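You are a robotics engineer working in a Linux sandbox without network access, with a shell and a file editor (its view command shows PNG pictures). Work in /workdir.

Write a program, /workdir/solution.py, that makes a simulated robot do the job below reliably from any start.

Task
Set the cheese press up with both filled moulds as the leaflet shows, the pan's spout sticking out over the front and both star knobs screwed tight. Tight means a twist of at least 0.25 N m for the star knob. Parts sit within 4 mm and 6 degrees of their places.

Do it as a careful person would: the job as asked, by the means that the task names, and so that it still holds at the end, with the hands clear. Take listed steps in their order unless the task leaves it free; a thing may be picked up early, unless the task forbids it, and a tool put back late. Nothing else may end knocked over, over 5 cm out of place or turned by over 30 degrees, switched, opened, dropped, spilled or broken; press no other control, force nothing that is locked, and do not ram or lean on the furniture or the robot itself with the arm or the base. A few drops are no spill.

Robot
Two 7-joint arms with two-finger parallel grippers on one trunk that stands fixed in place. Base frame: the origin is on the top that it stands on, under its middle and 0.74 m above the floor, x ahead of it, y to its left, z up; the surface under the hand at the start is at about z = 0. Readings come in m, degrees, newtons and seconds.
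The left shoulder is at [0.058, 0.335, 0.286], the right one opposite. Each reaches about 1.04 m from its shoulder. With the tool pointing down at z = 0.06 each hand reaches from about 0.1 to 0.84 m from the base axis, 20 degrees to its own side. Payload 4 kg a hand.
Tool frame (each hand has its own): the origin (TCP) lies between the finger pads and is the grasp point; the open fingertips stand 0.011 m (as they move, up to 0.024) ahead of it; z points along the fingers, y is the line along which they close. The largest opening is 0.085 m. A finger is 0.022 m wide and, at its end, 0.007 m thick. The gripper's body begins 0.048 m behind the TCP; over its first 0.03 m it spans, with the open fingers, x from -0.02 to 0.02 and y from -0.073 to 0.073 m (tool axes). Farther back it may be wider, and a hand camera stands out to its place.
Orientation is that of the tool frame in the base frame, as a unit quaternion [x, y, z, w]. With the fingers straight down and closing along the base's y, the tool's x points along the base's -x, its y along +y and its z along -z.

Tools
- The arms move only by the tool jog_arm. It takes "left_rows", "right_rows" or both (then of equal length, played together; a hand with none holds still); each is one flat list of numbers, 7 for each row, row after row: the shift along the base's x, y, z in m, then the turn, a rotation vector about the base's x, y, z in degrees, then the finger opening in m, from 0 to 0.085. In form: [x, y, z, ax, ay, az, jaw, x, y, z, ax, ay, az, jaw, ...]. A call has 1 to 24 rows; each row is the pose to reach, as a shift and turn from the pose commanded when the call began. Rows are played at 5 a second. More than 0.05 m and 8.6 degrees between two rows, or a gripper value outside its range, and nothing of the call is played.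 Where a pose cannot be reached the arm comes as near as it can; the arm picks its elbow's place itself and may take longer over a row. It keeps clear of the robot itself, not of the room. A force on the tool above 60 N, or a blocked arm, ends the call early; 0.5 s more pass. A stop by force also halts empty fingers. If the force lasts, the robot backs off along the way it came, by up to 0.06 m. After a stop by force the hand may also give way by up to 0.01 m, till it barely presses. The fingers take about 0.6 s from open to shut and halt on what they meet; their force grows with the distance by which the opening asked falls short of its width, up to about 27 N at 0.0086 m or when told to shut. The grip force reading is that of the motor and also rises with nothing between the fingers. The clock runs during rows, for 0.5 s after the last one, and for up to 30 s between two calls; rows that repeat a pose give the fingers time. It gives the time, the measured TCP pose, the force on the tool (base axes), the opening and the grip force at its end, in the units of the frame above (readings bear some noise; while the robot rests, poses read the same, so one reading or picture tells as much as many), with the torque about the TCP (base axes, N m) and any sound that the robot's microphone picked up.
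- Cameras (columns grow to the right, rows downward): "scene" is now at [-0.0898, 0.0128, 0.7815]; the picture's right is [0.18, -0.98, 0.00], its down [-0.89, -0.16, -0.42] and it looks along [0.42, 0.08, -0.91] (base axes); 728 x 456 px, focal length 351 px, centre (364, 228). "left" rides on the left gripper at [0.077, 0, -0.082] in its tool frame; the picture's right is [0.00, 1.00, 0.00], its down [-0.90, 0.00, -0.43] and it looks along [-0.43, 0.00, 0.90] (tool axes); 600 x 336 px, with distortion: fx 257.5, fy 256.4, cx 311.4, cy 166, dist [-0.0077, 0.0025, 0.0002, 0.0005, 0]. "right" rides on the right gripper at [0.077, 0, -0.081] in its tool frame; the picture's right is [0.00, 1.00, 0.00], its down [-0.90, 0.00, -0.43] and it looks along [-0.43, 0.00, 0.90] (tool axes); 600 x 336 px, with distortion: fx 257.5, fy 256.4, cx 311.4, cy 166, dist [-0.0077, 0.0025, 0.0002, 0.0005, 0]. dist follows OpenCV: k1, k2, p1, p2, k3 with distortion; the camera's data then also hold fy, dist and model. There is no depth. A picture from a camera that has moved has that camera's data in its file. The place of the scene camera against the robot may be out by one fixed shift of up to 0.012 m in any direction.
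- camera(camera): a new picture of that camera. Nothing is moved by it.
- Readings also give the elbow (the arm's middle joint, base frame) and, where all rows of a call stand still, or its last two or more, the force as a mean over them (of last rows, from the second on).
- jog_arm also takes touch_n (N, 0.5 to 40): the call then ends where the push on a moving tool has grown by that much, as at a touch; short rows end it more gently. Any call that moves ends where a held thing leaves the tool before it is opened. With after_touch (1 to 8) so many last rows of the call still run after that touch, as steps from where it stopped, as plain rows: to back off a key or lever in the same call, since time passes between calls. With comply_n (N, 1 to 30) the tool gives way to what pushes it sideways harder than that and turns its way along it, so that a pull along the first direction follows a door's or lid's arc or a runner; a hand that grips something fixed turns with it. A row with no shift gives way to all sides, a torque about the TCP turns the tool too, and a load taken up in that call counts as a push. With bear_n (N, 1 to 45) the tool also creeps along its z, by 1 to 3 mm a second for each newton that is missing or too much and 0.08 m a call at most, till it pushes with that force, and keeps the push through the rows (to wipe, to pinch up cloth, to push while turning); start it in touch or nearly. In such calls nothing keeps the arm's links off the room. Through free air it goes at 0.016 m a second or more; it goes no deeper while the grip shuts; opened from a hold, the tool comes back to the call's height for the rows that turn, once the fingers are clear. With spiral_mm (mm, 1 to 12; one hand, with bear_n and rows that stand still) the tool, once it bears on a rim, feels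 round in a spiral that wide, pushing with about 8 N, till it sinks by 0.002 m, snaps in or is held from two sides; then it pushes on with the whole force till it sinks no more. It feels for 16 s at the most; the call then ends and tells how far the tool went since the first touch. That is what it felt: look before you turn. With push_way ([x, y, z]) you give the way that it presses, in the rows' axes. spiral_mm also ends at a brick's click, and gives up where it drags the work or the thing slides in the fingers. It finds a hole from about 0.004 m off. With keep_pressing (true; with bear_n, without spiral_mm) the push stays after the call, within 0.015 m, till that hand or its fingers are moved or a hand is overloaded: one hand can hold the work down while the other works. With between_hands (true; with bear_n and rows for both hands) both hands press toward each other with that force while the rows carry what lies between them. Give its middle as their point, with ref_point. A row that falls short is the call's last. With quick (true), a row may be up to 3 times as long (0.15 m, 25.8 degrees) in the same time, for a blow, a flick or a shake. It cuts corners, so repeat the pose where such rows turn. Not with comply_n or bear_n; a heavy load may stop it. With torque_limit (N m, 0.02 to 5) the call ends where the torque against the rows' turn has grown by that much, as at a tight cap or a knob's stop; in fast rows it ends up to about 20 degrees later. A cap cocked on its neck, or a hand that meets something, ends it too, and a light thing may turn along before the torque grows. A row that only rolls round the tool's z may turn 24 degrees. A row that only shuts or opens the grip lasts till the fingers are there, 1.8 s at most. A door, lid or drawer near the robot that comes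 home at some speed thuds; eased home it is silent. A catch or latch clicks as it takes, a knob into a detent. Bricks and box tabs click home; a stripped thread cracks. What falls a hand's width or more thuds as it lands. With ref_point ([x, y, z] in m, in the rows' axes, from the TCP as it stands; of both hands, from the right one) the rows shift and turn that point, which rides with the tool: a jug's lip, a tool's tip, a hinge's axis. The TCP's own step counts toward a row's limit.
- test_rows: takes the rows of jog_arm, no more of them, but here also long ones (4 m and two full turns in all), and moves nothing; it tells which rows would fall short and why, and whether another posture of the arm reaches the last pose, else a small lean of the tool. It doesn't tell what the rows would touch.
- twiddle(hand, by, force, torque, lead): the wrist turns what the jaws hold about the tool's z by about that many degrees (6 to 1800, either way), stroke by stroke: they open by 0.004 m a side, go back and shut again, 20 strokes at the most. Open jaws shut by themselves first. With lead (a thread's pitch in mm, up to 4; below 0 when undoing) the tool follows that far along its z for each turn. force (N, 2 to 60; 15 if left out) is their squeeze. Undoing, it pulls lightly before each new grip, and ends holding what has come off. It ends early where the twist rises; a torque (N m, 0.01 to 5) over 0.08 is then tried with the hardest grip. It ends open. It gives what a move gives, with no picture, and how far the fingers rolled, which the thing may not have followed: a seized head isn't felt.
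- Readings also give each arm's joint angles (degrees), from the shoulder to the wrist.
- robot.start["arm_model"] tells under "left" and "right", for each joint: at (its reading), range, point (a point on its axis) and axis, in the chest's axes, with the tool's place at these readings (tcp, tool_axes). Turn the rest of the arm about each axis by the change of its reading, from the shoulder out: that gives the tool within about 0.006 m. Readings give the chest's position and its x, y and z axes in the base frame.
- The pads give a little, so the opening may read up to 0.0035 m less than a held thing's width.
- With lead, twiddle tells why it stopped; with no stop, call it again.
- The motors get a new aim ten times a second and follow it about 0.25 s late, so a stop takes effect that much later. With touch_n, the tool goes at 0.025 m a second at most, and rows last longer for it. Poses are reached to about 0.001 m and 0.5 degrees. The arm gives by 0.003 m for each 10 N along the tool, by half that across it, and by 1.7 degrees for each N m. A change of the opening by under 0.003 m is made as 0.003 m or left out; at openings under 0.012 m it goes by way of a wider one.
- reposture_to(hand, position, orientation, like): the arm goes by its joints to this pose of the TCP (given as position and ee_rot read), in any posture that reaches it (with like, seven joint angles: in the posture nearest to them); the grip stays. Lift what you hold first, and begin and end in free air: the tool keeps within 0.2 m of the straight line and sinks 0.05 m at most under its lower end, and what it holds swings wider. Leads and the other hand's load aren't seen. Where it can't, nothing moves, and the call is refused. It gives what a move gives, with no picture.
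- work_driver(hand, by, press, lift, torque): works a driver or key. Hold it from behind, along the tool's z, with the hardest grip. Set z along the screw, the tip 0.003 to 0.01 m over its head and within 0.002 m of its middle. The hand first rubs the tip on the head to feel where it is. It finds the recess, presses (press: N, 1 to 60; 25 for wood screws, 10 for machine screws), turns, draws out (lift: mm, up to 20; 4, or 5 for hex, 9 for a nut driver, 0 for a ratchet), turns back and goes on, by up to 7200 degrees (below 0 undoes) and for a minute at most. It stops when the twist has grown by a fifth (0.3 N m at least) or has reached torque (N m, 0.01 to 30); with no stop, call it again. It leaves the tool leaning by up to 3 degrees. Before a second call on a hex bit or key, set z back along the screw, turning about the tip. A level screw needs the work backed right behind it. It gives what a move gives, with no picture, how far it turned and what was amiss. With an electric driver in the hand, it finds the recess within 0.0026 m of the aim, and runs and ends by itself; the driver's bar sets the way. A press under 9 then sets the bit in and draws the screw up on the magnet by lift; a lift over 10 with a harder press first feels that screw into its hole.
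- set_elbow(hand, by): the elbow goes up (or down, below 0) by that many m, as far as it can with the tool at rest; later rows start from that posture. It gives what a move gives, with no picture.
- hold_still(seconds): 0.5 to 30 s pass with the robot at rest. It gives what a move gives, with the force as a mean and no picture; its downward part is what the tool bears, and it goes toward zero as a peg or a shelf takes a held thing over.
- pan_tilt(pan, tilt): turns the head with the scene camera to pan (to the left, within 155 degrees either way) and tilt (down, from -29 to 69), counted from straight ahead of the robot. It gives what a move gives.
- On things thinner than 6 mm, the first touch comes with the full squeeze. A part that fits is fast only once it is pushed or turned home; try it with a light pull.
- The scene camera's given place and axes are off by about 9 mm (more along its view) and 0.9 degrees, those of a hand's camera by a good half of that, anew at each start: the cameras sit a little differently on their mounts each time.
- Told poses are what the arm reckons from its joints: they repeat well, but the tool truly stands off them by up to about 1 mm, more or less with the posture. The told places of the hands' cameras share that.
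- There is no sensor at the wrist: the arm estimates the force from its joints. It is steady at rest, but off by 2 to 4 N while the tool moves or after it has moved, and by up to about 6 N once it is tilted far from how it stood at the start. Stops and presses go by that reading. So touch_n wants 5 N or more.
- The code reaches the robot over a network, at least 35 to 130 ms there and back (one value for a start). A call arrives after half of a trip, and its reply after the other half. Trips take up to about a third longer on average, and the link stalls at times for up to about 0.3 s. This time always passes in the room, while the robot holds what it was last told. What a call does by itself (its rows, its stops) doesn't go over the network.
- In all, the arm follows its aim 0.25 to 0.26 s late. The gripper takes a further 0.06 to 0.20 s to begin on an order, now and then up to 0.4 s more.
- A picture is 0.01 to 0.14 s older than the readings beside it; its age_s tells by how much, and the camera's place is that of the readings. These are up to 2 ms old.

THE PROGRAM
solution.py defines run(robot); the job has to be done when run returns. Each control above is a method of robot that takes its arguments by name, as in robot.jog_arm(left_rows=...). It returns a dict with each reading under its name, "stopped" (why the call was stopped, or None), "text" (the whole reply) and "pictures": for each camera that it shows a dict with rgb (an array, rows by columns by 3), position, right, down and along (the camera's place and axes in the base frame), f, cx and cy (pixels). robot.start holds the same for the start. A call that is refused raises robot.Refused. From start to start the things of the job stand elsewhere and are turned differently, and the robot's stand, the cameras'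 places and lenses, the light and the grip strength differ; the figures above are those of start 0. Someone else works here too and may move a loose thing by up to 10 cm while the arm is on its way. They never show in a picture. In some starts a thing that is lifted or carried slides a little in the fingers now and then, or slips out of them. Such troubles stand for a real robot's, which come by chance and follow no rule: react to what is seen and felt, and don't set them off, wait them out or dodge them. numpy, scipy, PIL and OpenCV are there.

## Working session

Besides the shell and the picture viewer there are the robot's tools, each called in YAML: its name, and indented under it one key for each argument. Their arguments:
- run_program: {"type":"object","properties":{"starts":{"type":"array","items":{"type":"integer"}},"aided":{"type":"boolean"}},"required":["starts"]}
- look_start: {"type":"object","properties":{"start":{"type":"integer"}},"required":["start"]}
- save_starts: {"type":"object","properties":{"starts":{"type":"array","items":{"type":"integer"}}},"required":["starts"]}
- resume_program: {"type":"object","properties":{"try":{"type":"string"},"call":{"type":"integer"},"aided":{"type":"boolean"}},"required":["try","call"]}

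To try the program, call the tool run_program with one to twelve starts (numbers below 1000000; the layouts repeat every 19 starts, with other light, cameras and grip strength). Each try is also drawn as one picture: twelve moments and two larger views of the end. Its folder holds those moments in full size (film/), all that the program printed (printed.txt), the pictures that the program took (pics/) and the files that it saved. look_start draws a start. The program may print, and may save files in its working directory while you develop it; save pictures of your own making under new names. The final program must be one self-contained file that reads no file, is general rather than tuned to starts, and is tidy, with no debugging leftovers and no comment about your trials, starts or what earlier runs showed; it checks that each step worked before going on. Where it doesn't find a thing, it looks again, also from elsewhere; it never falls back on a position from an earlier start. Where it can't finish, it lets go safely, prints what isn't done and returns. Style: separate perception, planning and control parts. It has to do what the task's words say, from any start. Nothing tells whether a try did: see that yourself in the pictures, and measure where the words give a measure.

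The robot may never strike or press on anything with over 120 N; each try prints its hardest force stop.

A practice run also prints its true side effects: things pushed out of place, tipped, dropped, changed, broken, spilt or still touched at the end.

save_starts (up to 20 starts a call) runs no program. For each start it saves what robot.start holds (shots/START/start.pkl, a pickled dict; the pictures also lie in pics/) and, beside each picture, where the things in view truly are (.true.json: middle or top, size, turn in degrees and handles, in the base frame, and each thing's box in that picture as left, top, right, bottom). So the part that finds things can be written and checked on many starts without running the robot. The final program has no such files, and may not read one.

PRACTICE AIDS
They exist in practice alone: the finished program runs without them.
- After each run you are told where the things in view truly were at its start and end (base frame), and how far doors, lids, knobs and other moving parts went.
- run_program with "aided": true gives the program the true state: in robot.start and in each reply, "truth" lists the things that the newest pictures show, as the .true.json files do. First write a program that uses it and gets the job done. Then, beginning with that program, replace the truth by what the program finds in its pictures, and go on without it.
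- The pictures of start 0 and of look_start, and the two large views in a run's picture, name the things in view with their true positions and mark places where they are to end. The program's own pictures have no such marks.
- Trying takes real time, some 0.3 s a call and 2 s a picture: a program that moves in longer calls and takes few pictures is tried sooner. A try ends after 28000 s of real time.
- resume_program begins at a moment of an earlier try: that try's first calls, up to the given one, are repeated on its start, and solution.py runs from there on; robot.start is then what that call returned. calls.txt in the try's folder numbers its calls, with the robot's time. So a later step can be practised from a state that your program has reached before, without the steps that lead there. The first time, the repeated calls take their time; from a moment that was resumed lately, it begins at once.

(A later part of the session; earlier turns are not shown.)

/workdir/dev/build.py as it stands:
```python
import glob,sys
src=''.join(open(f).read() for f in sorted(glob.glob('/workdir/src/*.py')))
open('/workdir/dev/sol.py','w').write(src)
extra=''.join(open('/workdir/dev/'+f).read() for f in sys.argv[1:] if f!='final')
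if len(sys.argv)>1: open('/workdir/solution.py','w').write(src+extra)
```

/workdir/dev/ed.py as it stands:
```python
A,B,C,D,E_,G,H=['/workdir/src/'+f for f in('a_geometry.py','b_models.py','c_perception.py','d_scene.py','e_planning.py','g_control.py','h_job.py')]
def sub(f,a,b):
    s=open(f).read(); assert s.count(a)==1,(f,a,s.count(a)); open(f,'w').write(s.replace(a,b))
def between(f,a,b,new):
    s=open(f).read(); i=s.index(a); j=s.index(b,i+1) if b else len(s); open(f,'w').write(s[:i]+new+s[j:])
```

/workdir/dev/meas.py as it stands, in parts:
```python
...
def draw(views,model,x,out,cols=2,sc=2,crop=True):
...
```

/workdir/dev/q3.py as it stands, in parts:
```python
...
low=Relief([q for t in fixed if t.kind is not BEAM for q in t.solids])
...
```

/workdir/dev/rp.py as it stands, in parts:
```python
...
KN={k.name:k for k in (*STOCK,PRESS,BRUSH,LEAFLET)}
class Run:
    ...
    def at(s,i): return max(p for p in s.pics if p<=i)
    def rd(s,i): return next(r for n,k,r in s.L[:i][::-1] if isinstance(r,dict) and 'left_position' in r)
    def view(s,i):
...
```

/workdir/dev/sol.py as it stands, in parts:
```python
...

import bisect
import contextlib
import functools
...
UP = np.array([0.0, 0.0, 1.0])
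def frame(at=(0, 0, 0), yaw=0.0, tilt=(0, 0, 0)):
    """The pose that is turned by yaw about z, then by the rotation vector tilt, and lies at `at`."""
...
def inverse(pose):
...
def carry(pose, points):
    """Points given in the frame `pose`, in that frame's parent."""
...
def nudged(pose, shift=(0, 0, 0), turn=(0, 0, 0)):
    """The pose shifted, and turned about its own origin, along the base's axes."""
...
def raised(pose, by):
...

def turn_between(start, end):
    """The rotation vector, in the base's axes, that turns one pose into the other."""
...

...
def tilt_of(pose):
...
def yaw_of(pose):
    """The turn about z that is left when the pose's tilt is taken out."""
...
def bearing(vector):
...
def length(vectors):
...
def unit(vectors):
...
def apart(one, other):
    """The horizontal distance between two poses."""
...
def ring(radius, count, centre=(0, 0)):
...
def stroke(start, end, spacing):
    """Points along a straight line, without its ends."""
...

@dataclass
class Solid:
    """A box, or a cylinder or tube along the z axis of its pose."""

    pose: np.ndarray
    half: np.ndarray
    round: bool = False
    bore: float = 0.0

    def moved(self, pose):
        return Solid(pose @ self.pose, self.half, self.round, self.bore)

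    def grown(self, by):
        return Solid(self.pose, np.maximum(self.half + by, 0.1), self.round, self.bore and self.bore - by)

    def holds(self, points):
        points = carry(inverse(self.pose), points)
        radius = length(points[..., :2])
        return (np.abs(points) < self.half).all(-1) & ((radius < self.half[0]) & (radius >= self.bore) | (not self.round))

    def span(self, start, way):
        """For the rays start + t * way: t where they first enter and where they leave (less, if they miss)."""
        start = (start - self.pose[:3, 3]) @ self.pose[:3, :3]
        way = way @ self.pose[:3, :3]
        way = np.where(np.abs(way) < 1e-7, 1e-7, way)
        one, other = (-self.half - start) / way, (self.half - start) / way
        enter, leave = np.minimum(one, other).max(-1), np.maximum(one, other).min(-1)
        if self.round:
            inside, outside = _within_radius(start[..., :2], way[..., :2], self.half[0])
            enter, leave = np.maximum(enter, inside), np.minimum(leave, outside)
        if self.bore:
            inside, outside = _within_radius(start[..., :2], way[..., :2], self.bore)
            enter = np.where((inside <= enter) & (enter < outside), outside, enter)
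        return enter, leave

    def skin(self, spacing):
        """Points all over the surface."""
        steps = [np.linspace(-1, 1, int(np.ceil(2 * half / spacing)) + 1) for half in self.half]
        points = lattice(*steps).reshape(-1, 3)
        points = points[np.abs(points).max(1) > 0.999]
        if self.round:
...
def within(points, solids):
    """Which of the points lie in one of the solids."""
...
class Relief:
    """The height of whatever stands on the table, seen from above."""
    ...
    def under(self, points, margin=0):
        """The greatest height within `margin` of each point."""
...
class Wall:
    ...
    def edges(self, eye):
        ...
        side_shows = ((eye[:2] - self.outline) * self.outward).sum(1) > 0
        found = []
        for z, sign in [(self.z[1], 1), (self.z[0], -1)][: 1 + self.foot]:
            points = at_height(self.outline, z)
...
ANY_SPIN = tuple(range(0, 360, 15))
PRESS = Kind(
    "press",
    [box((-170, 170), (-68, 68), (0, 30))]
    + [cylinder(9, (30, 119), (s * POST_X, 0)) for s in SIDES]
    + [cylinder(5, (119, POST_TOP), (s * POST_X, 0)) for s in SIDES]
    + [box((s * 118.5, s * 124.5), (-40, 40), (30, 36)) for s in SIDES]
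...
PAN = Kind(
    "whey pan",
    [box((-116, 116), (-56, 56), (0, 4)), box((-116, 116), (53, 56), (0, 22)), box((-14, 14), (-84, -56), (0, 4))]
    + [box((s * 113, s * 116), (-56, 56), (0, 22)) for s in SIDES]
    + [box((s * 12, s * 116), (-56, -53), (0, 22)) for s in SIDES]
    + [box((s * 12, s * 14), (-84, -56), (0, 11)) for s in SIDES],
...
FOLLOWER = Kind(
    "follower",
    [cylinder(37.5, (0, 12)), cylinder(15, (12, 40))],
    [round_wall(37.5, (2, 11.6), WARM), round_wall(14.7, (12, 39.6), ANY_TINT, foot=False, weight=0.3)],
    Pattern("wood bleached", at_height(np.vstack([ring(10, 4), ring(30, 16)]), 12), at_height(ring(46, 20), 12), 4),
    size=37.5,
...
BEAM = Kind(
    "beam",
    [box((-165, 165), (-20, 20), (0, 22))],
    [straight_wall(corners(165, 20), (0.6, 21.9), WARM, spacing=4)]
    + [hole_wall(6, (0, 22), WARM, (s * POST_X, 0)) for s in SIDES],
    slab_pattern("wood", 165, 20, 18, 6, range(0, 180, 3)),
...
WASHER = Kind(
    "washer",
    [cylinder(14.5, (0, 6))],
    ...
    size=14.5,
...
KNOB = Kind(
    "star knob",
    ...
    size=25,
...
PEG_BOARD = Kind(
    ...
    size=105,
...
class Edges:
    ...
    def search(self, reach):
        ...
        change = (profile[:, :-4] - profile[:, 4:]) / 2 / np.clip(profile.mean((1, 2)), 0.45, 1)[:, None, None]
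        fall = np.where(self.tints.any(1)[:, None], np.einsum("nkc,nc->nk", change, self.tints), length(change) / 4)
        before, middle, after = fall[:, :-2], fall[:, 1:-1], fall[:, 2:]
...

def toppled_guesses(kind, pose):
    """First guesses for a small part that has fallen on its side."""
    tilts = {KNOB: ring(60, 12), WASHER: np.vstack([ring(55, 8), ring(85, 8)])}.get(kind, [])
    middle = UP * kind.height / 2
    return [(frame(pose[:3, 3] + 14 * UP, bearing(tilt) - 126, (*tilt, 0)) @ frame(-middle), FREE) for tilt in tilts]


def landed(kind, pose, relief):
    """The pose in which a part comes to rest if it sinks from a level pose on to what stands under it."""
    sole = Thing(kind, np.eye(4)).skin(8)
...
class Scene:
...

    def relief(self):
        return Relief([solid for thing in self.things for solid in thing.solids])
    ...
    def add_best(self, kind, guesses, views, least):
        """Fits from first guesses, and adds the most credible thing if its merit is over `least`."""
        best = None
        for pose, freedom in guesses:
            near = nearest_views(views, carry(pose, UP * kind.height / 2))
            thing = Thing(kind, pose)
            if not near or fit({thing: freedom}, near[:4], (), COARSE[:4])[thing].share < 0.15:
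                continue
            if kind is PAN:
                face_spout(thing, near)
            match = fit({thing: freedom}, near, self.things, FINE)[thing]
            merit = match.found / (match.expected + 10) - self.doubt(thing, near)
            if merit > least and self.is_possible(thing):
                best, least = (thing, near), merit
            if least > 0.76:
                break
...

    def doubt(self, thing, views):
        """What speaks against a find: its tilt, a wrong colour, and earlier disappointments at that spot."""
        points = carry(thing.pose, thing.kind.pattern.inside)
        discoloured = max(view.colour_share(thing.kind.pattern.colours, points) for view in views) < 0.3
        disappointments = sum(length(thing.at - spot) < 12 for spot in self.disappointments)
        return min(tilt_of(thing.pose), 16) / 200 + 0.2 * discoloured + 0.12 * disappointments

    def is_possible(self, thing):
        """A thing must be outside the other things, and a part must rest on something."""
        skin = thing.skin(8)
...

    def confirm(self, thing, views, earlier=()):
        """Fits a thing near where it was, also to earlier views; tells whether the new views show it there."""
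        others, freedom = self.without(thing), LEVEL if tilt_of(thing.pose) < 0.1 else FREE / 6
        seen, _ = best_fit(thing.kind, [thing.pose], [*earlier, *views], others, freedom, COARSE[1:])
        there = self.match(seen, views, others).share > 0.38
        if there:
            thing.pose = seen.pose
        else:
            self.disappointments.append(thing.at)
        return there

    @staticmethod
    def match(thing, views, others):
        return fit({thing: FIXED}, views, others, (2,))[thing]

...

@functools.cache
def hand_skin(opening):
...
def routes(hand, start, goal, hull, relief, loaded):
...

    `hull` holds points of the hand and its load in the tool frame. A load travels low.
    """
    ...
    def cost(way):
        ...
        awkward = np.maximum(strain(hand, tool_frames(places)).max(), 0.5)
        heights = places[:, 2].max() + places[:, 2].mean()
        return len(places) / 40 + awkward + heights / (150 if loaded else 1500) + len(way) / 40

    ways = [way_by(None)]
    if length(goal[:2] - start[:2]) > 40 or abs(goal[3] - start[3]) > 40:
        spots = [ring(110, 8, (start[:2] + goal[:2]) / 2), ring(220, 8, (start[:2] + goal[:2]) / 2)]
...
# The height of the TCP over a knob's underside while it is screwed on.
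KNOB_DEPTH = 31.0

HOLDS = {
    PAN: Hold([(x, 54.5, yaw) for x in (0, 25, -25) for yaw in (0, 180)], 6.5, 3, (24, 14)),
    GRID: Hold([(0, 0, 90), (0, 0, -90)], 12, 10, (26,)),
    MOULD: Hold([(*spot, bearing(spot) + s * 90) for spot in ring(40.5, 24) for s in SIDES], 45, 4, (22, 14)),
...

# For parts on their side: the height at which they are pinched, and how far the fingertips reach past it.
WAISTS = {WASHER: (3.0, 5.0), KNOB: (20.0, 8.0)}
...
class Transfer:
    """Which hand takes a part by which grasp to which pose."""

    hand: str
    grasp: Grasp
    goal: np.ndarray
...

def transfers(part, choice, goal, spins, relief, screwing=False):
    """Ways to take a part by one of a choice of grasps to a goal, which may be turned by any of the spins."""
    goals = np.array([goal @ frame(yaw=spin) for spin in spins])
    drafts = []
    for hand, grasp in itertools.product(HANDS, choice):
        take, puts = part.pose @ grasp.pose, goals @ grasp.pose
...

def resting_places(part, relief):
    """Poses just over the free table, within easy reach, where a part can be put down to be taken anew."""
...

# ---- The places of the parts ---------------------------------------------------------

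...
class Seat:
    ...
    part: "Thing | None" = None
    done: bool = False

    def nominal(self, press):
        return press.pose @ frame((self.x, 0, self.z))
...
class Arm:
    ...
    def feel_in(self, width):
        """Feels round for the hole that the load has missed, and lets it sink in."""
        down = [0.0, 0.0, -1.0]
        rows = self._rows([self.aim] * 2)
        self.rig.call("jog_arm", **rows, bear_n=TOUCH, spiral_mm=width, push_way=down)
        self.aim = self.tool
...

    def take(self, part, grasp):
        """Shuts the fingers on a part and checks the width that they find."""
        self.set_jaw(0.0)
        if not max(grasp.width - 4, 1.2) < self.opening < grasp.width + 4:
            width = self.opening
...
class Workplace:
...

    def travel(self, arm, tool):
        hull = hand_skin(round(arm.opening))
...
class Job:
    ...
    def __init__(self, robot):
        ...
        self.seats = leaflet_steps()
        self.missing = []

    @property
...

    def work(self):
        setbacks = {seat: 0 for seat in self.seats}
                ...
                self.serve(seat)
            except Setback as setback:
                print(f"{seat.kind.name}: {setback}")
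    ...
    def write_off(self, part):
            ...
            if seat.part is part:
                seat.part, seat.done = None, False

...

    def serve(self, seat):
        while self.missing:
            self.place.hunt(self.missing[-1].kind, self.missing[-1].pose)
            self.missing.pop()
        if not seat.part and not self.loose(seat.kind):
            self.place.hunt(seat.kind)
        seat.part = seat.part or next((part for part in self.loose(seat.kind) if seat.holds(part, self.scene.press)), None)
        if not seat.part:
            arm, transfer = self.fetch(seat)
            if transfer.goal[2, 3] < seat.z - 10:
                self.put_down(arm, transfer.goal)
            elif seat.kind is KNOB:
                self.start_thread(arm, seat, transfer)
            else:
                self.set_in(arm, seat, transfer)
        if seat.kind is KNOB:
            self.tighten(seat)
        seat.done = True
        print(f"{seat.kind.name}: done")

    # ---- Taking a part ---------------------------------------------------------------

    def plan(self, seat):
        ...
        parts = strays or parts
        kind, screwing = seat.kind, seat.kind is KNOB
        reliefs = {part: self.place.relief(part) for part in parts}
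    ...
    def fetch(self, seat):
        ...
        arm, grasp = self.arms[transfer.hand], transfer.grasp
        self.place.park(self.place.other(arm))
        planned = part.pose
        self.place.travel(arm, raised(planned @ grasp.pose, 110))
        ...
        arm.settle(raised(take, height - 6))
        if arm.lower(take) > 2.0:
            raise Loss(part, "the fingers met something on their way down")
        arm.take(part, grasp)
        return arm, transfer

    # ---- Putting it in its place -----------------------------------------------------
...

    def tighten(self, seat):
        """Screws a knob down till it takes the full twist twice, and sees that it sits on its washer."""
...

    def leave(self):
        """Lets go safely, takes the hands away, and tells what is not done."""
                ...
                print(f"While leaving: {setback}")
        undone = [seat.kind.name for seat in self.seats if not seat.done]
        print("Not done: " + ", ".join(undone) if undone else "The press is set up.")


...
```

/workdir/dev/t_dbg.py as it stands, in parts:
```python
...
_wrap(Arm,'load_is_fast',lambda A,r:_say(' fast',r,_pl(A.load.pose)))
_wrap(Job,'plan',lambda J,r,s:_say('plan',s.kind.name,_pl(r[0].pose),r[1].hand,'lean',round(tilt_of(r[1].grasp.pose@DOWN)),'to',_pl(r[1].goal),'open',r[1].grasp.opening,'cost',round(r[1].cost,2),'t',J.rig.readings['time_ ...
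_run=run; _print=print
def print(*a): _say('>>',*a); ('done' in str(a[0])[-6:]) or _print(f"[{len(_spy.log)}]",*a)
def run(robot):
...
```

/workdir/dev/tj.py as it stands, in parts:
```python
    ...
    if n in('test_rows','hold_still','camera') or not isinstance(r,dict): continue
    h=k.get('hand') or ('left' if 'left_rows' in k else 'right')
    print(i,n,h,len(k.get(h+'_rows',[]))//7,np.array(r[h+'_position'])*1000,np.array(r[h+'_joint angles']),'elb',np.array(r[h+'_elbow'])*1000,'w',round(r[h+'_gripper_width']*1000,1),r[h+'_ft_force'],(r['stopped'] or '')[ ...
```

```bash
cd /workdir/dev && cp -r ../src /tmp/src_018 && python - <<'E'
from ed import *
# --- geometry
sub(A,'''def turn_between(start, end):''','''def backed(pose, by):
    """The pose drawn back along its own z axis."""
    return nudged(pose, -pose[:3, 2] * by)


def turn_between(start, end):''')
# --- perception
sub(C,'length(change) / 4)','length(change) / 3)')
between(D,'def toppled_guesses','def landed','''def toppled_guesses(kind, pose):
    """First guesses for a part that has fallen over; a knob then rests on two of its lobes."""
    for tilt, turn in itertools.product(TOPPLED_TILTS.get(kind, ()), [0] if kind is BEAM else range(0, 360, 30)):
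        lying = frame(yaw=yaw_of(pose) + turn) @ frame(yaw=-126 * (kind is KNOB), tilt=(tilt, 0, 0))
        lying = frame(pose[:3, 3]) @ lying @ frame(-UP * kind.height / 2)
        yield raised(lying, pose[2, 3] - Thing(kind, lying).skin(8)[:, 2].min()), FREE


''')
sub(D,'''141.0])

''','''141.0])

# Tilts at which a part may come to rest after a fall.
TOPPLED_TILTS = {WASHER: (55, 85), KNOB: (55, 172), FOLLOWER: (129,), BEAM: (90,)}

''')
between(D,'    def doubt(','    def is_possible','''    def doubt(self, thing, views):
        """What speaks against a find: its tilt, a wrong colour, and earlier disappointments at that spot."""
        pattern = thing.kind.pattern
        colours, weight = ("brass", 0.4) if thing.kind is WASHER else (pattern.colours, 0.2)
        discoloured = max(view.colour_share(colours, carry(thing.pose, pattern.inside)) for view in views) < 0.3
        disappointments = sum(length(thing.at - spot) < 12 for spot in self.disappointments)
        return min(tilt_of(thing.pose), 16) / 200 + weight * discoloured + 0.12 * disappointments

''')
between(D,'    def confirm(','    @staticmethod','''    def confirm(self, thing, views, earlier=()):
        """Fits a thing near where it was, also to earlier views; False if the new views show that it is not there."""
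        others, freedom = self.without(thing), LEVEL if tilt_of(thing.pose) < 0.1 else FREE / 6
        if self.match(thing, views, others).expected < 8:
            return True
        seen, _ = best_fit(thing.kind, [thing.pose], [*earlier, *views], others, freedom, COARSE[1:])
        there = self.match(seen, views, others).share > 0.38
        if there:
            thing.pose = seen.pose
        else:
            self.disappointments.append(thing.at)
        return there

''')
# --- planning
sub(E_,'''        heights = places[:, 2].max() + places[:, 2].mean()
        return len(places) / 40 + awkward + heights / (150 if loaded else 1500) + len(way) / 40
''','''        heights = places[:, 2].max() + places[:, 2].mean()
        track = np.vstack([stroke(a[:2], b[:2], 5) for a, b in itertools.pairwise(way)])
        over_things = 5 * np.count_nonzero(relief.under(track, 16)) * loaded
        return (len(places) + len(way)) / 40 + awkward + heights / (150 if loaded else 1500) + over_things / 100
''')
sub(E_,'A load travels low.','A load travels low, and over the\n    free table where it can.')
between(E_,'# For parts on their side','@dataclass\nclass Transfer','''
@dataclass
class Waist:
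    """Where a toppled part is pinched: how far along its axis, how deep, and how wide it is there.

    Let go at the tilt `steady`, it settles on its underside.
    """

    z: float
    depth: float
    width: float
    steady: float


WAISTS = {WASHER: Waist(3, 5, 29, 0), KNOB: Waist(20, 8, 46, 0), FOLLOWER: Waist(6, 8, 75, 50)}


@dataclass
class Grasp:
    """The tool's pose in the part's frame, the jaws' opening before they shut, and the widths that they may find."""

    pose: np.ndarray
    opening: float
    widths: tuple
    cost: float


def grasps(kind, upright=False):
    hold = HOLDS[kind]
    for (x, y, yaw), lean, opening in itertools.product(hold.spots, (0,) if upright else LEANS, hold.openings):
        # A leaning finger reaches a flat part only with its lower corner.
        aside = -np.clip(lean / 3, -8, 8) if kind is WASHER else 0.0
        z = hold.floor + (11 - abs(aside)) * np.sin(np.radians(abs(lean)))
        pose = frame((x, y, z), yaw) @ frame(tilt=(0, -lean, 0)) @ DOWN @ frame((-aside, 0, -tip_reach(hold.width)))
        cost = (lean / (14 if kind is WASHER else 22)) ** 2 + 0.4 * (opening < hold.openings[0]) + (kind is PAN) * abs(x) / 40
        yield Grasp(pose, opening, (max(hold.width - 4, 1.2), hold.width + 4), cost)


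def cross_grasps(part, slews, leans):
    """Grasps on a toppled part. The fingers close along the level line across it, or one slewed from that."""
    waist = WAISTS[part.kind]
    middle = frame(carry(part.pose, UP * waist.z), bearing(part.pose[:3, 2]))
    for slew, yaw, lean, spare in itertools.product(slews, (0, 180), leans, (13, 8)):
        tool = middle @ frame(yaw=slew) @ frame(yaw=yaw, tilt=(0, lean, 0)) @ DOWN
        tool = backed(tool, tip_reach(waist.width) - waist.depth)
        widths = ((part.kind.height if slew else waist.width) - 4, waist.width + 4)
        cost = abs(lean - np.mean(leans)) / 14 + abs(slew) / 60 + 0.4 * (spare < 13)
        yield Grasp(inverse(part.pose) @ tool, min(waist.width + spare, WIDEST), widths, cost)


''')
between(E_,'def transfers(','    @functools.cache','''def transfers(part, choice, goal, spins, relief, mishaps, screwing=False):
    """Ways to take a part by one of a choice of grasps to a goal, which may be turned by any of the spins.

    Grasps like those that went wrong, at the tool poses `mishaps`, come last.
    """
    goals = np.array([nudged(goal, turn=UP * spin) for spin in spins])
    drafts = []
    for hand, grasp in itertools.product(HANDS, choice):
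        take, puts = part.pose @ grasp.pose, goals @ grasp.pose
        taking = grasp.cost + max(strain(hand, take), strain(hand, raised(take, 110)))
        taking += sum(apart(take, other) < 15 and abs(take[:3, 1] @ other[:3, 1]) > 0.8 for other in mishaps)
        putting = strain(hand, puts) + np.abs(roll_of(hand, puts) - roll_of(hand, take)) / 400
        if screwing:
            putting += ((roll_of(hand, puts) - 85) / 40) ** 2
        drafts += [(taking + cost, hand, grasp, index) for index, cost in enumerate(putting) if taking + cost < 14]

''')
between(E_,'    found = []\n    for cost, hand, grasp, index','def resting_places','''    best = None
    for cost, hand, grasp, index in sorted(drafts, key=lambda draft: draft[0]):
        if best and cost > best.cost:
            break
        for pose in (part.pose, goals[index]):
            if cost < np.inf:
                cost += crowded(grasp.opening, *(pose @ grasp.pose).round(2).ravel())
        if cost < (best.cost if best else np.inf):
            best = Transfer(part, hand, grasp, goals[index], cost)
    return [best] if best else []


''')
sub(E_,'''"""Ways to take a part by one of a choice of grasps to a goal, which may be turned by any of the spins.

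    Grasps like those that went wrong, at the tool poses `mishaps`, come last.
''','''"""The best way, if any, to take a part by one of a choice of grasps to a goal that may be turned by the spins.

    Grasps like those that went wrong, at the tool poses `mishaps`, come last.
''')
sub(E_,'''    """Which hand takes a part by which grasp to which pose."""

''','''    """Which hand takes a part by which grasp to which pose."""

    part: Thing
''')
sub(A,'import bisect\n','')
sub(E_,'''# ---- The places of the parts''','''def stagings(part, relief, mishaps):
    """Ways to bring a part to a free spot. A toppled one is set up if that can be done, else moved as it lies."""
    tilt, ways = tilt_of(part.pose), []
    if tilt < 40:
        ways.append((list(grasps(part.kind)), np.eye(4)))
    if tilt > 30 and part.kind in WAISTS:
        turn = np.clip(tilt - WAISTS[part.kind].steady, 0, 110)
        righted = nudged(part.pose, turn=turn * unit(np.cross(part.pose[:3, 2], UP)))
        ways.append((list(cross_grasps(part, [0], turn * np.linspace(0.05, 0.95, 7))), righted))
        ways.append((list(cross_grasps(part, range(-60, 91, 30), LEANS)), part.pose))
    spots = resting_places(part, relief)[:3]
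    for choice, pose in ways:
        attitude = nudged(pose, -pose[:3, 3])
        attitude = raised(attitude, -Thing(part.kind, attitude).skin(8)[:, 2].min())
        if found := [way for spot in spots for way in transfers(part, choice, spot @ attitude, ANY_SPIN, relief, mishaps)]:
            return found
    return []


@dataclass
class Drag:
    """The shut fingers of a hand bear on a part at the pose `start`, and draw it along by `shift`."""

    hand: str
    start: np.ndarray
    shift: np.ndarray


def plan_drag(part, solids):
    """How to draw a flat part out from between solids, or one that stands on edge over; None if there is no way."""
    relief, body, fingers = Relief(solids), raised(np.eye(4), 2)[:3, 3] + part.skin(5, grown=-1.5), hand_skin(0)
    solids = [solid for solid in [TABLE, *solids] if apart(solid.pose, part.pose) < length(solid.half) + 400]
    top = part.skin(3)
    top = top[top[:, 2] > top[:, 2].max() - 1.5]
    headings = ANY_SPIN if tilt_of(part.pose) < 40 else bearing(part.pose[:3, 2]) + np.array([0, 180])
    drafts = []
    for heading in headings:
        way = frame(yaw=heading)[:3, 0]
        if within(body + np.arange(5, 51, 5)[:, None, None] * way, solids).any():
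            continue
        spot = top.mean(0) + way * np.ptp(top @ way) / 4
        clutter = relief.under(part.at[:2] + DRAG * way[:2] + ring(45, 12), 7).mean() / 15
        for hand, yaw, lean in itertools.product(HANDS, range(0, 360, 90), (0, 20, 35, 50)):
            start = frame(yaw=heading) @ frame(yaw=yaw, tilt=(0, lean, 0)) @ DOWN
            tips = carry(start, fingers)
            start[:3, 3] = spot - tips[tips[:, 2] < tips[:, 2].min() + 0.5].mean(0)
            cost = clutter + (lean / 35) ** 2 + max(strain(hand, start), strain(hand, backed(start, 110)))
            drafts.append((cost, Drag(hand, start, DRAG * way)))
    for cost, drag in sorted(drafts, key=lambda draft: draft[0]):
        ends = drag.start, nudged(drag.start, drag.shift)
        path = [nudged(drag.start, drag.shift * share) for share in np.linspace(0, 1, 7)]
        path += [backed(end, by) for end in ends for by in range(10, 111, 10)]
        if cost < 8 and all(clearance(relief, backed(end, 110), 0) > 4 for end in ends):
            if not any(within(carry(tool, fingers), [solid.grown(3) for solid in solids]).any() for tool in path):
                return drag
    return None


def screwing_pose(knob):
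    """The hand that is best placed to screw a knob on its rod, and its pose round that knob."""
    tools = np.array([frame(knob.at + UP * KNOB_DEPTH, yaw) @ DOWN for yaw in ANY_SPIN])
    choices = [(hand, tool) for hand in HANDS for tool in tools]
    return min(choices, key=lambda choice: strain(*choice) + with_roll(choice[0], 0)(choice[1]) + apart(choice[1], parking(choice[0])) / 500)


# ---- The places of the parts''')
sub(E_,'raised(np.eye(4), 2)[:3, 3] + part.skin(5, grown=-1.5)','part.skin(5, grown=-1.5) + 2 * UP')
sub(E_,'''KNOB_DEPTH = 31.0
''','''KNOB_DEPTH = 31.0

# How far a part that cannot be pinched is drawn along.
DRAG = 60.0
''')
sub(E_,'''    done: bool = False
''','''    done: bool = False
    tight: bool = False
''')
# --- control
sub(G,'if not max(grasp.width - 4, 1.2) < self.opening < grasp.width + 4:','if not grasp.widths[0] < self.opening < grasp.widths[1]:')
sub(G,'''    def take(self''','''    def draw(self, shift):
        """Draws along what the fingertips touch, bearing lightly on it."""
        self.go(nudged(self.aim, shift), step=5.0, bear_n=TOUCH - 1, push_way=(-UP).tolist())

    def take(self''')
sub(G,'''        down = [0.0, 0.0, -1.0]
        rows = self._rows([self.aim] * 2)
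        self.rig.call("jog_arm", **rows, bear_n=TOUCH, spiral_mm=width, push_way=down)''','''        self.rig.call("jog_arm", **self._rows([self.aim] * 2), bear_n=TOUCH, spiral_mm=width, push_way=(-UP).tolist())''')
# --- job
between(H,'    def relief(self','    def travel','''    def obstacles(self, *ignored):
        things = [solid for thing in self.scene.without(*ignored) for solid in thing.solids]
        return ROBOT_STAND + self.unknown + self.scene.room() + things

    def relief(self, *ignored, beside=None):
        """All that a hand has to keep clear of; `beside` is the arm that stays where it is."""
        hand = [solid.moved(beside.tool) for solid in hand_solids(beside.opening)] if beside else []
        return Relief(self.obstacles(*ignored) + hand)

''')
sub(H,'''        self.missing = []
''','''        self.missing, self.mishaps = [], []
''')
between(H,'    def work(self','            except Setback as setback','''    def next_step(self):
        """The step that is due and its seat, or None. The knobs are tightened only when both are on."""
        steps = [(self.serve, seat) for seat in self.seats if not seat.done]
        steps += [(self.tighten, seat) for seat in self.seats if seat.kind is KNOB and not seat.tight]
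        return steps[0] if steps else None

    def work(self):
        setbacks = {seat: 0 for seat in self.seats}
        while due := self.next_step():
            step, seat = due
            try:
                self.free_hands()
                if self.place.unknown:
                    self.place.get_to_know()
                while self.missing:
                    self.place.hunt(self.missing[-1].kind, self.missing[-1].pose)
                    self.missing.pop()
                step(seat)
''')
sub(H,'seat.part, seat.done = None, False','seat.part, seat.done, seat.tight = None, False, False')
between(H,'    def serve(self','    # ---- Taking a part','''    def serve(self, seat):
        if not seat.part and not self.loose(seat.kind):
            self.place.hunt(seat.kind)
        seat.part = seat.part or next((part for part in self.loose(seat.kind) if seat.holds(part, self.scene.press)), None)
        if not seat.part:
            transfer = self.plan(seat)
            arm = self.fetch(transfer)
            if apart(transfer.goal, seat.pose(self.scene.press)) > 10:
                self.put_down(arm, transfer.goal)
            elif seat.kind is KNOB:
                self.start_thread(arm, seat, transfer)
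            else:
                self.set_in(arm, seat, transfer)
        if seat.kind is KNOB:
            self.run_down(seat)
        seat.done = True
        print(f"{seat.kind.name}: done")

''')
between(H,'        kind, screwing = seat.kind','        self.place.park(self.place.other(arm))\n        planned','''        kind, screwing, goal = seat.kind, seat.kind is KNOB, seat.pose(self.scene.press)
        reliefs = {part: self.place.relief(part) for part in parts}
        choices = [way for part in parts if tilt_of(part.pose) < 40 for way in
                   transfers(part, grasps(kind, screwing), goal, kind.spins, reliefs[part], self.mishaps, screwing)]
        choices = choices or [way for part in parts for way in stagings(part, reliefs[part], self.mishaps)]
        if not choices:
            self.draw_out(parts[0])
        return min(choices, key=lambda way: way.cost + apart(way.part.pose, way.goal) / 500)

    def draw_out(self, part):
        """Draws a part that cannot be pinched into the open and gives it up, so that it is looked for anew."""
        drag = plan_drag(part, self.place.obstacles(part))
        if not drag:
            self.scene.disappointments.append(part.at)
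            raise Loss(part, "there is no way to take it")
        arm, end = self.arms[drag.hand], nudged(drag.start, drag.shift)
        self.place.park(self.place.other(arm))
        arm.set_jaw(0.0)
        self.place.travel(arm, backed(drag.start, 110))
        arm.go(backed(drag.start, 20))
        arm.go(backed(drag.start, -4), step=4.0, touch_n=TOUCH)
        arm.draw(drag.shift)
        for tool in (end, backed(end, 110)):
            arm.go(tool)
        part.pose = nudged(part.pose, drag.shift)
        raise Loss(part, "it was drawn out to be taken anew")

    def fetch(self, transfer):
        part, arm, grasp = transfer.part, self.arms[transfer.hand], transfer.grasp
''')
sub(H,'''        if arm.lower(take) > 2.0:
            raise Loss(part, "the fingers met something on their way down")
        arm.take(part, grasp)
        return arm, transfer
''','''        self.mishaps.append(take)
        if arm.lower(take) > 2.0:
            raise Loss(part, "the fingers met something on their way down")
        arm.take(part, grasp)
        self.mishaps.pop()
        return arm
''')
between(H,'    def tighten(self','    def leave(self','''    def run_down(self, seat):
        """Screws a knob on till it is close over its washer."""
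        for _ in range(4):
            angle = (seat.part.at[2] - seat.z - 1.5) / THREAD_PITCH * 360
            if angle < 90 or self.screw(seat, min(angle, 720))[1]:
                break

    def tighten(self, seat):
        """Screws a knob down till it takes the full twist twice, and sees that it sits on its washer."""
        knob, stops = seat.part, 0
        for _ in range(10):
            arm, stopped = self.screw(seat, 30 if stops else 720)
            stops = stops + 1 if stopped else 0
            if stops == 2:
                break
        else:
            raise Loss(knob, "it does not get tight")
        arm.go(raised(arm.aim, 70), step=16)
        views = self.look_over(arm, knob)
        guesses = [frame(knob.at + UP * rise, spin) for rise in (0, 5) for spin in (0, 24, 48)]
        seen, match = best_fit(KNOB, guesses, views, self.scene.without(knob), ON_THREAD)
        knob.pose = seen.pose
        if not match.good or abs(knob.at[2] - seat.z) > 2.5:
            raise Loss(knob, "it does not sit on its washer")
        seat.tight = True
        print(f"{seat.kind.name}: tight")

    def screw(self, seat, angle):
        """Turns a knob on its rod; gives the arm that did it, and whether the knob took the full twist."""
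        knob = seat.part
        arm = self.reach_round(knob)
        rolled, stopped = arm.twiddle(angle)
        knob.pose = raised(knob.pose, max(-rolled / 360 * THREAD_PITCH, seat.z - knob.at[2]))
        return arm, stopped

    def reach_round(self, knob):
        """Brings open fingers round a knob on its rod; gives their arm."""
        arm = min(self.arms.values(), key=lambda arm: apart(arm.tool, knob.pose))
        over = frame(knob.at + UP * KNOB_DEPTH, yaw_of(arm.tool @ DOWN)) @ DOWN
        if apart(arm.tool, over) > 5 or arm.opening < 50:
            hand, over = screwing_pose(knob)
            arm = self.arms[hand]
            self.place.park(self.place.other(arm))
            self.place.travel(arm, raised(over, 50))
        arm.set_jaw(max(arm.jaw, 62.0))
        arm.settle(raised(over, max(arm.tool[2, 3] - over[2, 3], 0)))
        if arm.tool[2, 3] > over[2, 3] + 1 and arm.lower(over) > 3:
            raise Loss(knob, "the fingers do not get round it")
        return arm

''')
sub(H,'''        undone = [seat.kind.name for seat in self.seats if not seat.done]
''','''        undone = [seat.kind.name for seat in self.seats if not seat.done]
        undone += ["tightening a knob" for seat in self.seats if seat.kind is KNOB and not seat.tight]
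''')
s=open('t_dbg.py').read()
s=s.replace("_pl(r[0].pose),r[1].hand,'lean',round(tilt_of(r[1].grasp.pose@DOWN)),'to',_pl(r[1].goal),'open',r[1].grasp.opening,'cost',round(r[1].cost,2)","_pl(r.part.pose),r.hand,'lean',round(tilt_of(r.part.pose@r.grasp.pose@DOWN)),'to',_pl(r.goal),'open',r.grasp.opening,'cost',round(r.cost,2)")
s=s.replace("('done' in str(a[0])[-6:])","str(a[0]).endswith((': done',': tight'))")
open('t_dbg.py','w').write(s)
E
python build.py && cat q3.py && python q2.py 018_start46 beam 499 530 472 11 20 -82; grep -n "hunted" ../runs/018_start46/trace.txt | tail -4 | cut -c1-150
```

```text
"graspability of a washer / fallen knob round the assembled press"
from rp import *
R=Run('015_start0'); S=R.S; P=S.press
seats=leaflet_steps()
fixed=[t for t in S.things if t.kind in (PRESS,PEG_BOARD,BRUSH,LEAFLET)]+[Thing(s.kind,s.nominal(P)) for s in seats[:7]]
S.things=fixed
rel=Relief(ROBOT_STAND+S.room()+[q for t in fixed for q in t.solids])
low=Relief([q for t in fixed if t.kind is not BEAM for q in t.solids])
G_=list(grasps(WASHER))
goal=seats[7].nominal(P)
t0=time.time()
for y in range(-100,101,12):
    row=''
    for x in range(0,215,12):
        w=Thing(WASHER,landed(WASHER,P.pose@frame((x,y,0)),low))
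        if tilt_of(w.pose)>25: row+=' .'; continue
        T=transfers(w,G_,goal,ANY_SPIN,rel)
        row+=' '+(str(min(9,int(T[0].cost))) if T else 'X')
    print(f'{y:5d}',row)
print(time.time()-t0)
truth [478.  11.   9.] found (array([466.5,  10.8,  20.5]), np.float64(91.1), Match(expected=np.float64(1379.3000000000002), found=np.float64(1178.6000000000001))) 3.4 s
97:[476]  hunted beam (473.5,9.3,0.0) y88.7 t0.0 err[0.5 0.3 0. ] tilt 0.0/0
109:[679]  hunted beam (474.8,-20.3,17.5) y97.8 t4.1 err[ -4.  -31.4   8.5] tilt 4.1/90
119:[878]  hunted beam (487.0,7.3,11.2) y97.7 t47.6 err[ 7.  -4.7 -1.4] tilt 47.6/90
125:[1057]  hunted follower (315.7,-93.9,78.0) y44.9 t0.0 err[-0.3  0.1  0. ] tilt 0.0/0
```

```bash
cd /workdir/dev && cat > q3.py <<'E'
"graspability of a washer / fallen knob round the assembled press"
from rp import *
R=Run('015_start0'); S=R.S; P=S.press
seats=leaflet_steps()
fixed=[t for t in S.things if t.kind in (PRESS,PEG_BOARD,BRUSH,LEAFLET)]+[Thing(s.kind,s.nominal(P)) for s in seats[:7]]
S.things=fixed
solids=ROBOT_STAND+S.room()+[q for t in fixed for q in t.solids]; rel=Relief(solids)
low=Relief([q for t in fixed if t.kind is not BEAM for q in t.solids])
G_=list(grasps(WASHER))
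goal=seats[7].nominal(P)
t0=time.time(); rng=np.random.default_rng(0)
if sys.argv[1]=='w':
  for y in range(-96,97,16):
    row=''
    for x in range(92,200,12):
        w=Thing(WASHER,landed(WASHER,P.pose@frame((x,y,0)),low))
        if tilt_of(w.pose)>25: row+=' .'; continue
        T=transfers(w,G_,goal,ANY_SPIN,rel,[])
        row+=' '+(str(min(9,int(T[0].cost))) if T else 'S' if stagings(w,rel,[]) else 'D' if plan_drag(w,solids) else 'X')
    print(f'{y:5d}',row,flush=True)
else:
  kind=KN[sys.argv[1]]; tilt=float(sys.argv[2])
  for x,y in ((0,92),(100,92),(180,90),(195,0),(195,50),(100,-92),(0,-125),(215,0),(100,110),(300,0)):
    row=''
    if kind is FOLLOWER: x,y=(x+15*(x>150),y+15*np.sign(y))
    for turn in range(0,360,45):
        p=frame(yaw=turn)@frame(yaw=-126,tilt=(tilt,0,0)); sk=Thing(kind,p).skin(4); c=(sk.min(0)+sk.max(0))/2
        w=Thing(kind,P.pose@frame((x-c[0],y-c[1],-sk[:,2].min()))@p)
        if any(w.overlaps(o) for o in fixed): row+='  . '; continue
        T=stagings(w,rel,[]); T=T and min(T,key=lambda t:t.cost)
        row+=' '+(('R' if abs(tilt_of(T.goal)-tilt)>5 else 'S')+f'{min(9,int(T.cost))} ' if T else 'D  ' if plan_drag(w,solids) else 'X  ')
    print(x,y,'\t',row,flush=True)
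print(time.time()-t0)
E
(python q3.py w > /tmp/w.txt &  python q3.py 'star knob' 55 > /tmp/k.txt; wait); cat /tmp/w.txt /tmp/k.txt
```

```text
  -96  2 2 1 1 1 1 1 1 1
  -80  . . . . . . . . 1
  -64  . . . . . . . . 1
  -48  . 4 . . D 8 4 . 4
  -32  . . . . D D 5 . D
  -16  . . . . . . D . D
    0  . . . . . . D . D
   16  . . . . . . D . D
   32  . . . . D D 4 . 9
   48  . 3 . . D 6 3 . 3
   64  . . . 4 3 3 1 . 1
   80  . . . . . . . . 1
   96  1 1 1 1 1 1 1 1 0
34.1214964389801
0 92 	  R4  S3  S1  S3  R0  S3  S1  S3 
100 92 	  R4  S3  S1  S3  R0  S3  S1  S3 
180 90 	  R4  S1  S0  R0  R0  S1  S1  R3 
195 0 	  S5  S5  R1  S6  S6  S5  S4  S6 
195 50 	  S3  S3  R2  S2  S2  S3  S2  S2 
100 -92 	  R3  S3  S2  S4  R4  S3  S2  S4 
0 -125 	  R4  R4  S2  R3  R2  R2  S2  R3 
215 0 	  S2  R2  R1  R1  S2  S2  S2  S2 
100 110 	   .   .   .   .   .   .   .   . 
300 0 	  R2  R2  R1  R1  R1  R0  R0  R1 
28.596693992614746
```

```bash
cd /workdir/dev && cat ../runs/018_start32/printed.txt | head -8 | cut -c1-100; head -3 ../runs/018_start32/calls.txt; cat > mk_resume.py <<'E'
"python mk_resume.py RUN:index:kind:x:y:z ... -> t_state.py (scene states keyed by the hands' positions)"
from rp import *
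out={}
for spec in sys.argv[1:]:
    name,i,kn,*at=spec.split(':'); i=int(i); at=np.array(list(map(float,at))); R=Run(name); kind=next((k for k in STOCK if kn in k.name),None)
    T=[]
    for p in [p for p in R.pics if p<=i][::-1]:
        if R.L[p-1][1]['camera']=='scene':
            for t in R.things(p):
                if sum(u.kind is t.kind for u in T)<STOCK[t.kind] and not any(u.kind is t.kind and apart(u.pose,t.pose)<15 for u in T): T.append(t)
            if len(T)==11: break
    T=[t for t in R.S.things if t.kind in (PRESS,PEG_BOARD,BRUSH,LEAFLET)]+T
    seats=leaflet_steps()
    if kind:
        c=[t for t in T if t.kind is kind and not any(s.kind is kind and s.holds(t,R.S.press) for s in seats)]
        # the lost one: the part that was last taken
        j=max(j for j in range(i) if R.L[j][0]=='jog_arm' and any(k.endswith('rows') and v[6]==0 and len(v)==7 for k,v in R.L[j][1].items()))
        h='left' if 'left_rows' in R.L[j][1] else 'right'; p=np.array(R.L[j][2][h+'_position'])*1000
        T.remove(min(c,key=lambda t:length(t.at[:2]-p[:2])))
    r=R.rd(i); key=tuple(np.round(np.r_[r['left_position'],r['right_position']]*1000).tolist())
    out[key]=([(t.kind.name,t.pose.round(5).tolist()) for t in T],{c:k.mount.round(3).tolist() for c,k in R.cams.items()},kind and kind.name,at.tolist())
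    print(name,i,r['time_s'],key,[(t.kind.name[:6],*t.at.round().astype(int).tolist()) for t in T[4:]])
open('t_state.py','w').write('_STATES='+repr(out)+'''
_init=Job.__init__
def _preload(J,robot):
    _init(J,robot); K={k.name:k for k in (*STOCK,PRESS,BRUSH,LEAFLET)}
    here=np.r_[robot.start['left_position'],robot.start['right_position']]*1000
    key=min(_STATES,key=lambda k:length(here-k)); things,mounts,lost,at=_STATES[key]; _print('state off by',round(length(here-key)))
    S=J.scene; S.things=[Thing(K[n],np.array(p)) for n,p in things]; S.press=S.things[0]; J.place.unknown=[]
    for c,m in mounts.items(): J.rig.cameras[c].mount=np.array(m)
    for seat in J.seats:
        seat.part=next((t for t in J.loose(seat.kind) if seat.holds(t,S.press)),None); seat.done=bool(seat.part)
    if lost: J.missing.append(Thing(K[lost],frame(at[:3],at[3] if len(at)>3 else 0)))
    _print('seated',sum(s.done for s in J.seats))
Job.__init__=_preload
''')
E
```

```text
[106] whey pan: INJECTED at [315. -50. 171.] row 20/27
[276] cheese mould: it is not where it was
[315] cheese mould: INJECTED at [ 177. -488.   57.] row 4/33
[473] beam: INJECTED at [585. 127.  32.] row 2/27
[561] washer: INJECTED at [ 314. -190.  171.] row 21/22
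[579] washer: there is no way to take it
[611] washer: there is no way to take it
[627] washer: there is no way to take it
1 1.4 s test_rows
2 6.8 s jog_arm
3 8.3 s jog_arm
```

```bash
cd /workdir/dev && python mk_resume.py 018_start32:561:washer:314:-190:171 018_start36:611:washer:482:31:48 018_start30:711:knob:396:-174:58 018_start37:668:knob:368:-143:147 018_start46:498:beam:472:11:50:-82 && python build.py t_dbg.py t_state.py && sed -n '560p' ../runs/018_start32/calls.txt && grep -n "find\|hunted" ../runs/018_start32/trace.txt | tail -20 | cut -c1-120 | head -8
```

```text
018_start32 561 664.8 (291.0, 609.0, 300.0, 314.0, -190.0, 195.0) [('whey p', 315, -50, 30), ('draini', 316, -50, 34), ('cheese', 316, 6, 40), ('follow', 316, 6, 78), ('washer', 181, -29, 0), ('cheese', 315, -106, 40), ('follow', 315, -106, 78), ('beam', 315, -50, 119), ('star k', 490, -155, 8), ('star k', 524, -275, 0)]
018_start36 611 758.8 (291.0, 609.0, 300.0, 481.0, 31.0, 74.0) [('whey p', 316, 51, 30), ('draini', 315, 50, 34), ('cheese', 317, 106, 40), ('follow', 316, 107, 78), ('cheese', 316, -6, 40), ('follow', 315, -6, 78), ('washer', 315, -90, 141), ('beam', 315, 50, 119), ('star k', 483, -11, 8), ('star k', 525, -85, 8)]
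018_start30 711 894.2 (290.0, 610.0, 300.0, 394.0, -174.0, 89.0) [('whey p', 314, 49, 30), ('draini', 315, 50, 34), ('cheese', 316, 106, 40), ('follow', 316, 106, 78), ('washer', 314, -91, 141), ('cheese', 316, -6, 40), ('follow', 316, -6, 78), ('washer', 315, 190, 141), ('beam', 315, 50, 119), ('star k', 516, -100, 8)]
018_start37 668 813.4 (290.0, 609.0, 300.0, 366.0, -144.0, 179.0) [('whey p', 314, 50, 30), ('draini', 315, 51, 34), ('cheese', 316, 107, 40), ('follow', 316, 107, 78), ('washer', 315, 190, 141), ('cheese', 315, -5, 40), ('follow', 316, -5, 78), ('washer', 315, -90, 141), ('beam', 315, 50, 119), ('star k', 514, -47, 8)]
018_start46 498 629.2 (290.0, 610.0, 300.0, 455.0, -24.0, 102.0) [('whey p', 315, -150, 30), ('draini', 315, -151, 34), ('cheese', 316, -207, 40), ('follow', 316, -94, 78), ('washer', 210, -204, 0), ('cheese', 316, -94, 40), ('follow', 315, -206, 78), ('star k', 493, -232, 8), ('star k', 516, -300, 8), ('washer', 409, -255, 0)]
560 664.8 s jog_arm
62:[333]  find cheese mould (158.9,-516.3,0.0) y0.0 t0.0
63:[333]  hunted cheese mould (158.9,-516.3,0.0) y0.0 t0.0 err[-0.1 -0.3  0. ] tilt 0.0/0
97:[491]  find beam (583.8,126.6,0.0) y1.7 t0.0
98:[491]  hunted beam (583.8,126.6,0.0) y1.7 t0.0 err[-1.2 -0.4  0. ] tilt 0.0/0
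116:[579]  find washer (368.1,-187.8,30.0) y-1.0 t0.0
117:[579]  hunted washer (368.1,-187.8,30.0) y-1.0 t0.0 err[0.1 0.2 0. ] tilt 0.0/0
119:[595]  find washer None
120:[611]  find washer (367.6,-187.8,30.0) y-108.1 t0.0
```

resume_program:
  try: "018_start32"
  call: 560
  aided: true

```text
start 32: the program ran to its end; ended at 1575 s after 406 calls; force stops 0; side effects: none; picture: runs/019_start32/film.png
truly, at the start (base frame, m): whey pan middle [0.303, 0.275, 0.011], turned -98.0 degrees; draining grid middle [0.531, 0.342, 0.015], turned -117.0 degrees; filled cheese mould middle [0.252, -0.294, 0.031], turned 149.0 degrees; wooden follower middle [0.389, -0.309, 0.02], turned -53.0 degrees; thick washer middle [0.181, -0.029, 0.003], turned -156.0 degrees; filled cheese mould middle [0.242, -0.453, 0.031], turned -97.0 degrees; wooden follower middle [0.435, -0.454, 0.02], turned 153.0 degrees; thick washer middle [0.521, -0.013, 0.003], turned -37.0 degrees; press beam middle [0.586, 0.127, 0.011], turned -178.0 degrees; star knob middle [0.488, -0.155, 0.022], turned -89.0 degrees; star knob middle [0.522, -0.275, 0.014], turned -87.0 degrees; leaflet middle [0.675, -0.222, 0.133], turned -95.0 degrees
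truly, at the end (base frame, m): whey pan middle [0.301, -0.05, 0.041], turned -90.0 degrees; draining grid middle [0.316, -0.05, 0.049], turned -90.0 degrees; filled cheese mould middle [0.316, 0.006, 0.071], turned 177.0 degrees; wooden follower middle [0.316, 0.006, 0.098], turned -8.0 degrees; thick washer middle [0.315, -0.19, 0.144], turned 165.0 degrees; filled cheese mould middle [0.315, -0.106, 0.071], turned 0.0 degrees; wooden follower middle [0.315, -0.106, 0.098], turned -147.0 degrees; thick washer middle [0.393, -0.205, 0.015], turned -91.0 degrees; press beam middle [0.315, -0.051, 0.13], turned 90.0 degrees; star knob middle [0.488, -0.155, 0.022], turned -89.0 degrees; star knob middle [0.522, -0.275, 0.014], turned -87.0 degrees
state off by 1
seated 7
[28] washer: it was drawn out to be taken anew
[86] washer: there is no way to take it
[118] washer: there is no way to take it
[146] washer: it was drawn out to be taken anew
[192] washer: it was drawn out to be taken anew
[382] washer: it is not where it was
[391] washer: the left hand has no way to [290. 610. 300.]
[399] washer: the left hand has no way to [290. 610. 300.]
[407] washer: the left hand has no way to [290. 610. 300.]
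[407] Giving up: the washer was tried too often
[407] While leaving: the left hand has no way to [290. 610. 300.]
[407] Not done: washer, star knob, star knob, tightening a knob, tightening a knob
cpu 902 calls 407
```

resume_program:
  try: "018_start30"
  call: 710
  aided: true

```text
start 30: the program ran to its end; ended at 977 s after 56 calls; force stops 1, the hardest at 73 N; side effects: none; picture: runs/020_start30/film.png
truly, at the start (base frame, m): whey pan middle [0.243, 0.39, 0.011], turned -85.0 degrees; draining grid middle [0.409, 0.361, 0.015], turned -100.0 degrees; filled cheese mould middle [0.275, -0.219, 0.031], turned -85.0 degrees; wooden follower middle [0.47, -0.274, 0.02], turned 3.0 degrees; thick washer middle [0.551, -0.184, 0.003], turned -158.0 degrees; filled cheese mould middle [0.187, -0.354, 0.031], turned -74.0 degrees; wooden follower middle [0.376, -0.334, 0.02], turned 91.0 degrees; thick washer middle [0.12, -0.138, 0.003], turned 15.0 degrees; press beam middle [0.551, 0.384, 0.011], turned 90.0 degrees; star knob middle [0.475, -0.036, 0.022], turned -91.0 degrees; star knob middle [0.514, -0.1, 0.022], turned -90.0 degrees; leaflet middle [0.69, -0.046, 0.133], turned -92.0 degrees
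truly, at the end (base frame, m): whey pan middle [0.3, 0.049, 0.041], turned -90.0 degrees; draining grid middle [0.315, 0.05, 0.049], turned -90.0 degrees; filled cheese mould middle [0.316, 0.106, 0.071], turned -56.0 degrees; wooden follower middle [0.316, 0.106, 0.098], turned 38.0 degrees; thick washer middle [0.314, -0.091, 0.144], turned -111.0 degrees; filled cheese mould middle [0.316, -0.006, 0.071], turned -48.0 degrees; wooden follower middle [0.316, -0.006, 0.098], turned 136.0 degrees; thick washer middle [0.315, 0.19, 0.144], turned 62.0 degrees; press beam middle [0.315, 0.05, 0.13], turned 90.0 degrees; star knob middle [0.38, -0.155, 0.017], turned -99.0 degrees; star knob middle [0.316, -0.088, 0.169], turned 156.0 degrees; leaflet middle [0.69, -0.046, 0.133], turned -92.0 degrees
state off by 1
seated 9
[53] star knob: the star knob slipped out of the right hand
[54] star knob: the left hand has no way to [290. 610. 300.]
[55] star knob: the right arm was stopped: stopped in row 1 (right hand): the held thing left the tool; the commanded pose is now the measured one
[55] star knob: the left hand has no way to [290. 610. 300.]
[55] star knob: the left hand has no way to [290. 610. 300.]
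[55] star knob: the left hand has no way to [290. 610. 300.]
[55] star knob: the left hand has no way to [290. 610. 300.]
[55] star knob: the left hand has no way to [290. 610. 300.]
[55] Giving up: the star knob was tried too often
[55] While leaving: the left hand has no way to [290. 610. 300.]
[57] While leaving: the right arm was stopped: stopped in row 4 (left hand): the force on the tool passed its limit at 73 N (the readings are from after the stop) (hand on the other arm); the commanded pose is now the measured one
[57] Not done: star knob, star knob, tightening a knob, tightening a knob
cpu 11 calls 57
```

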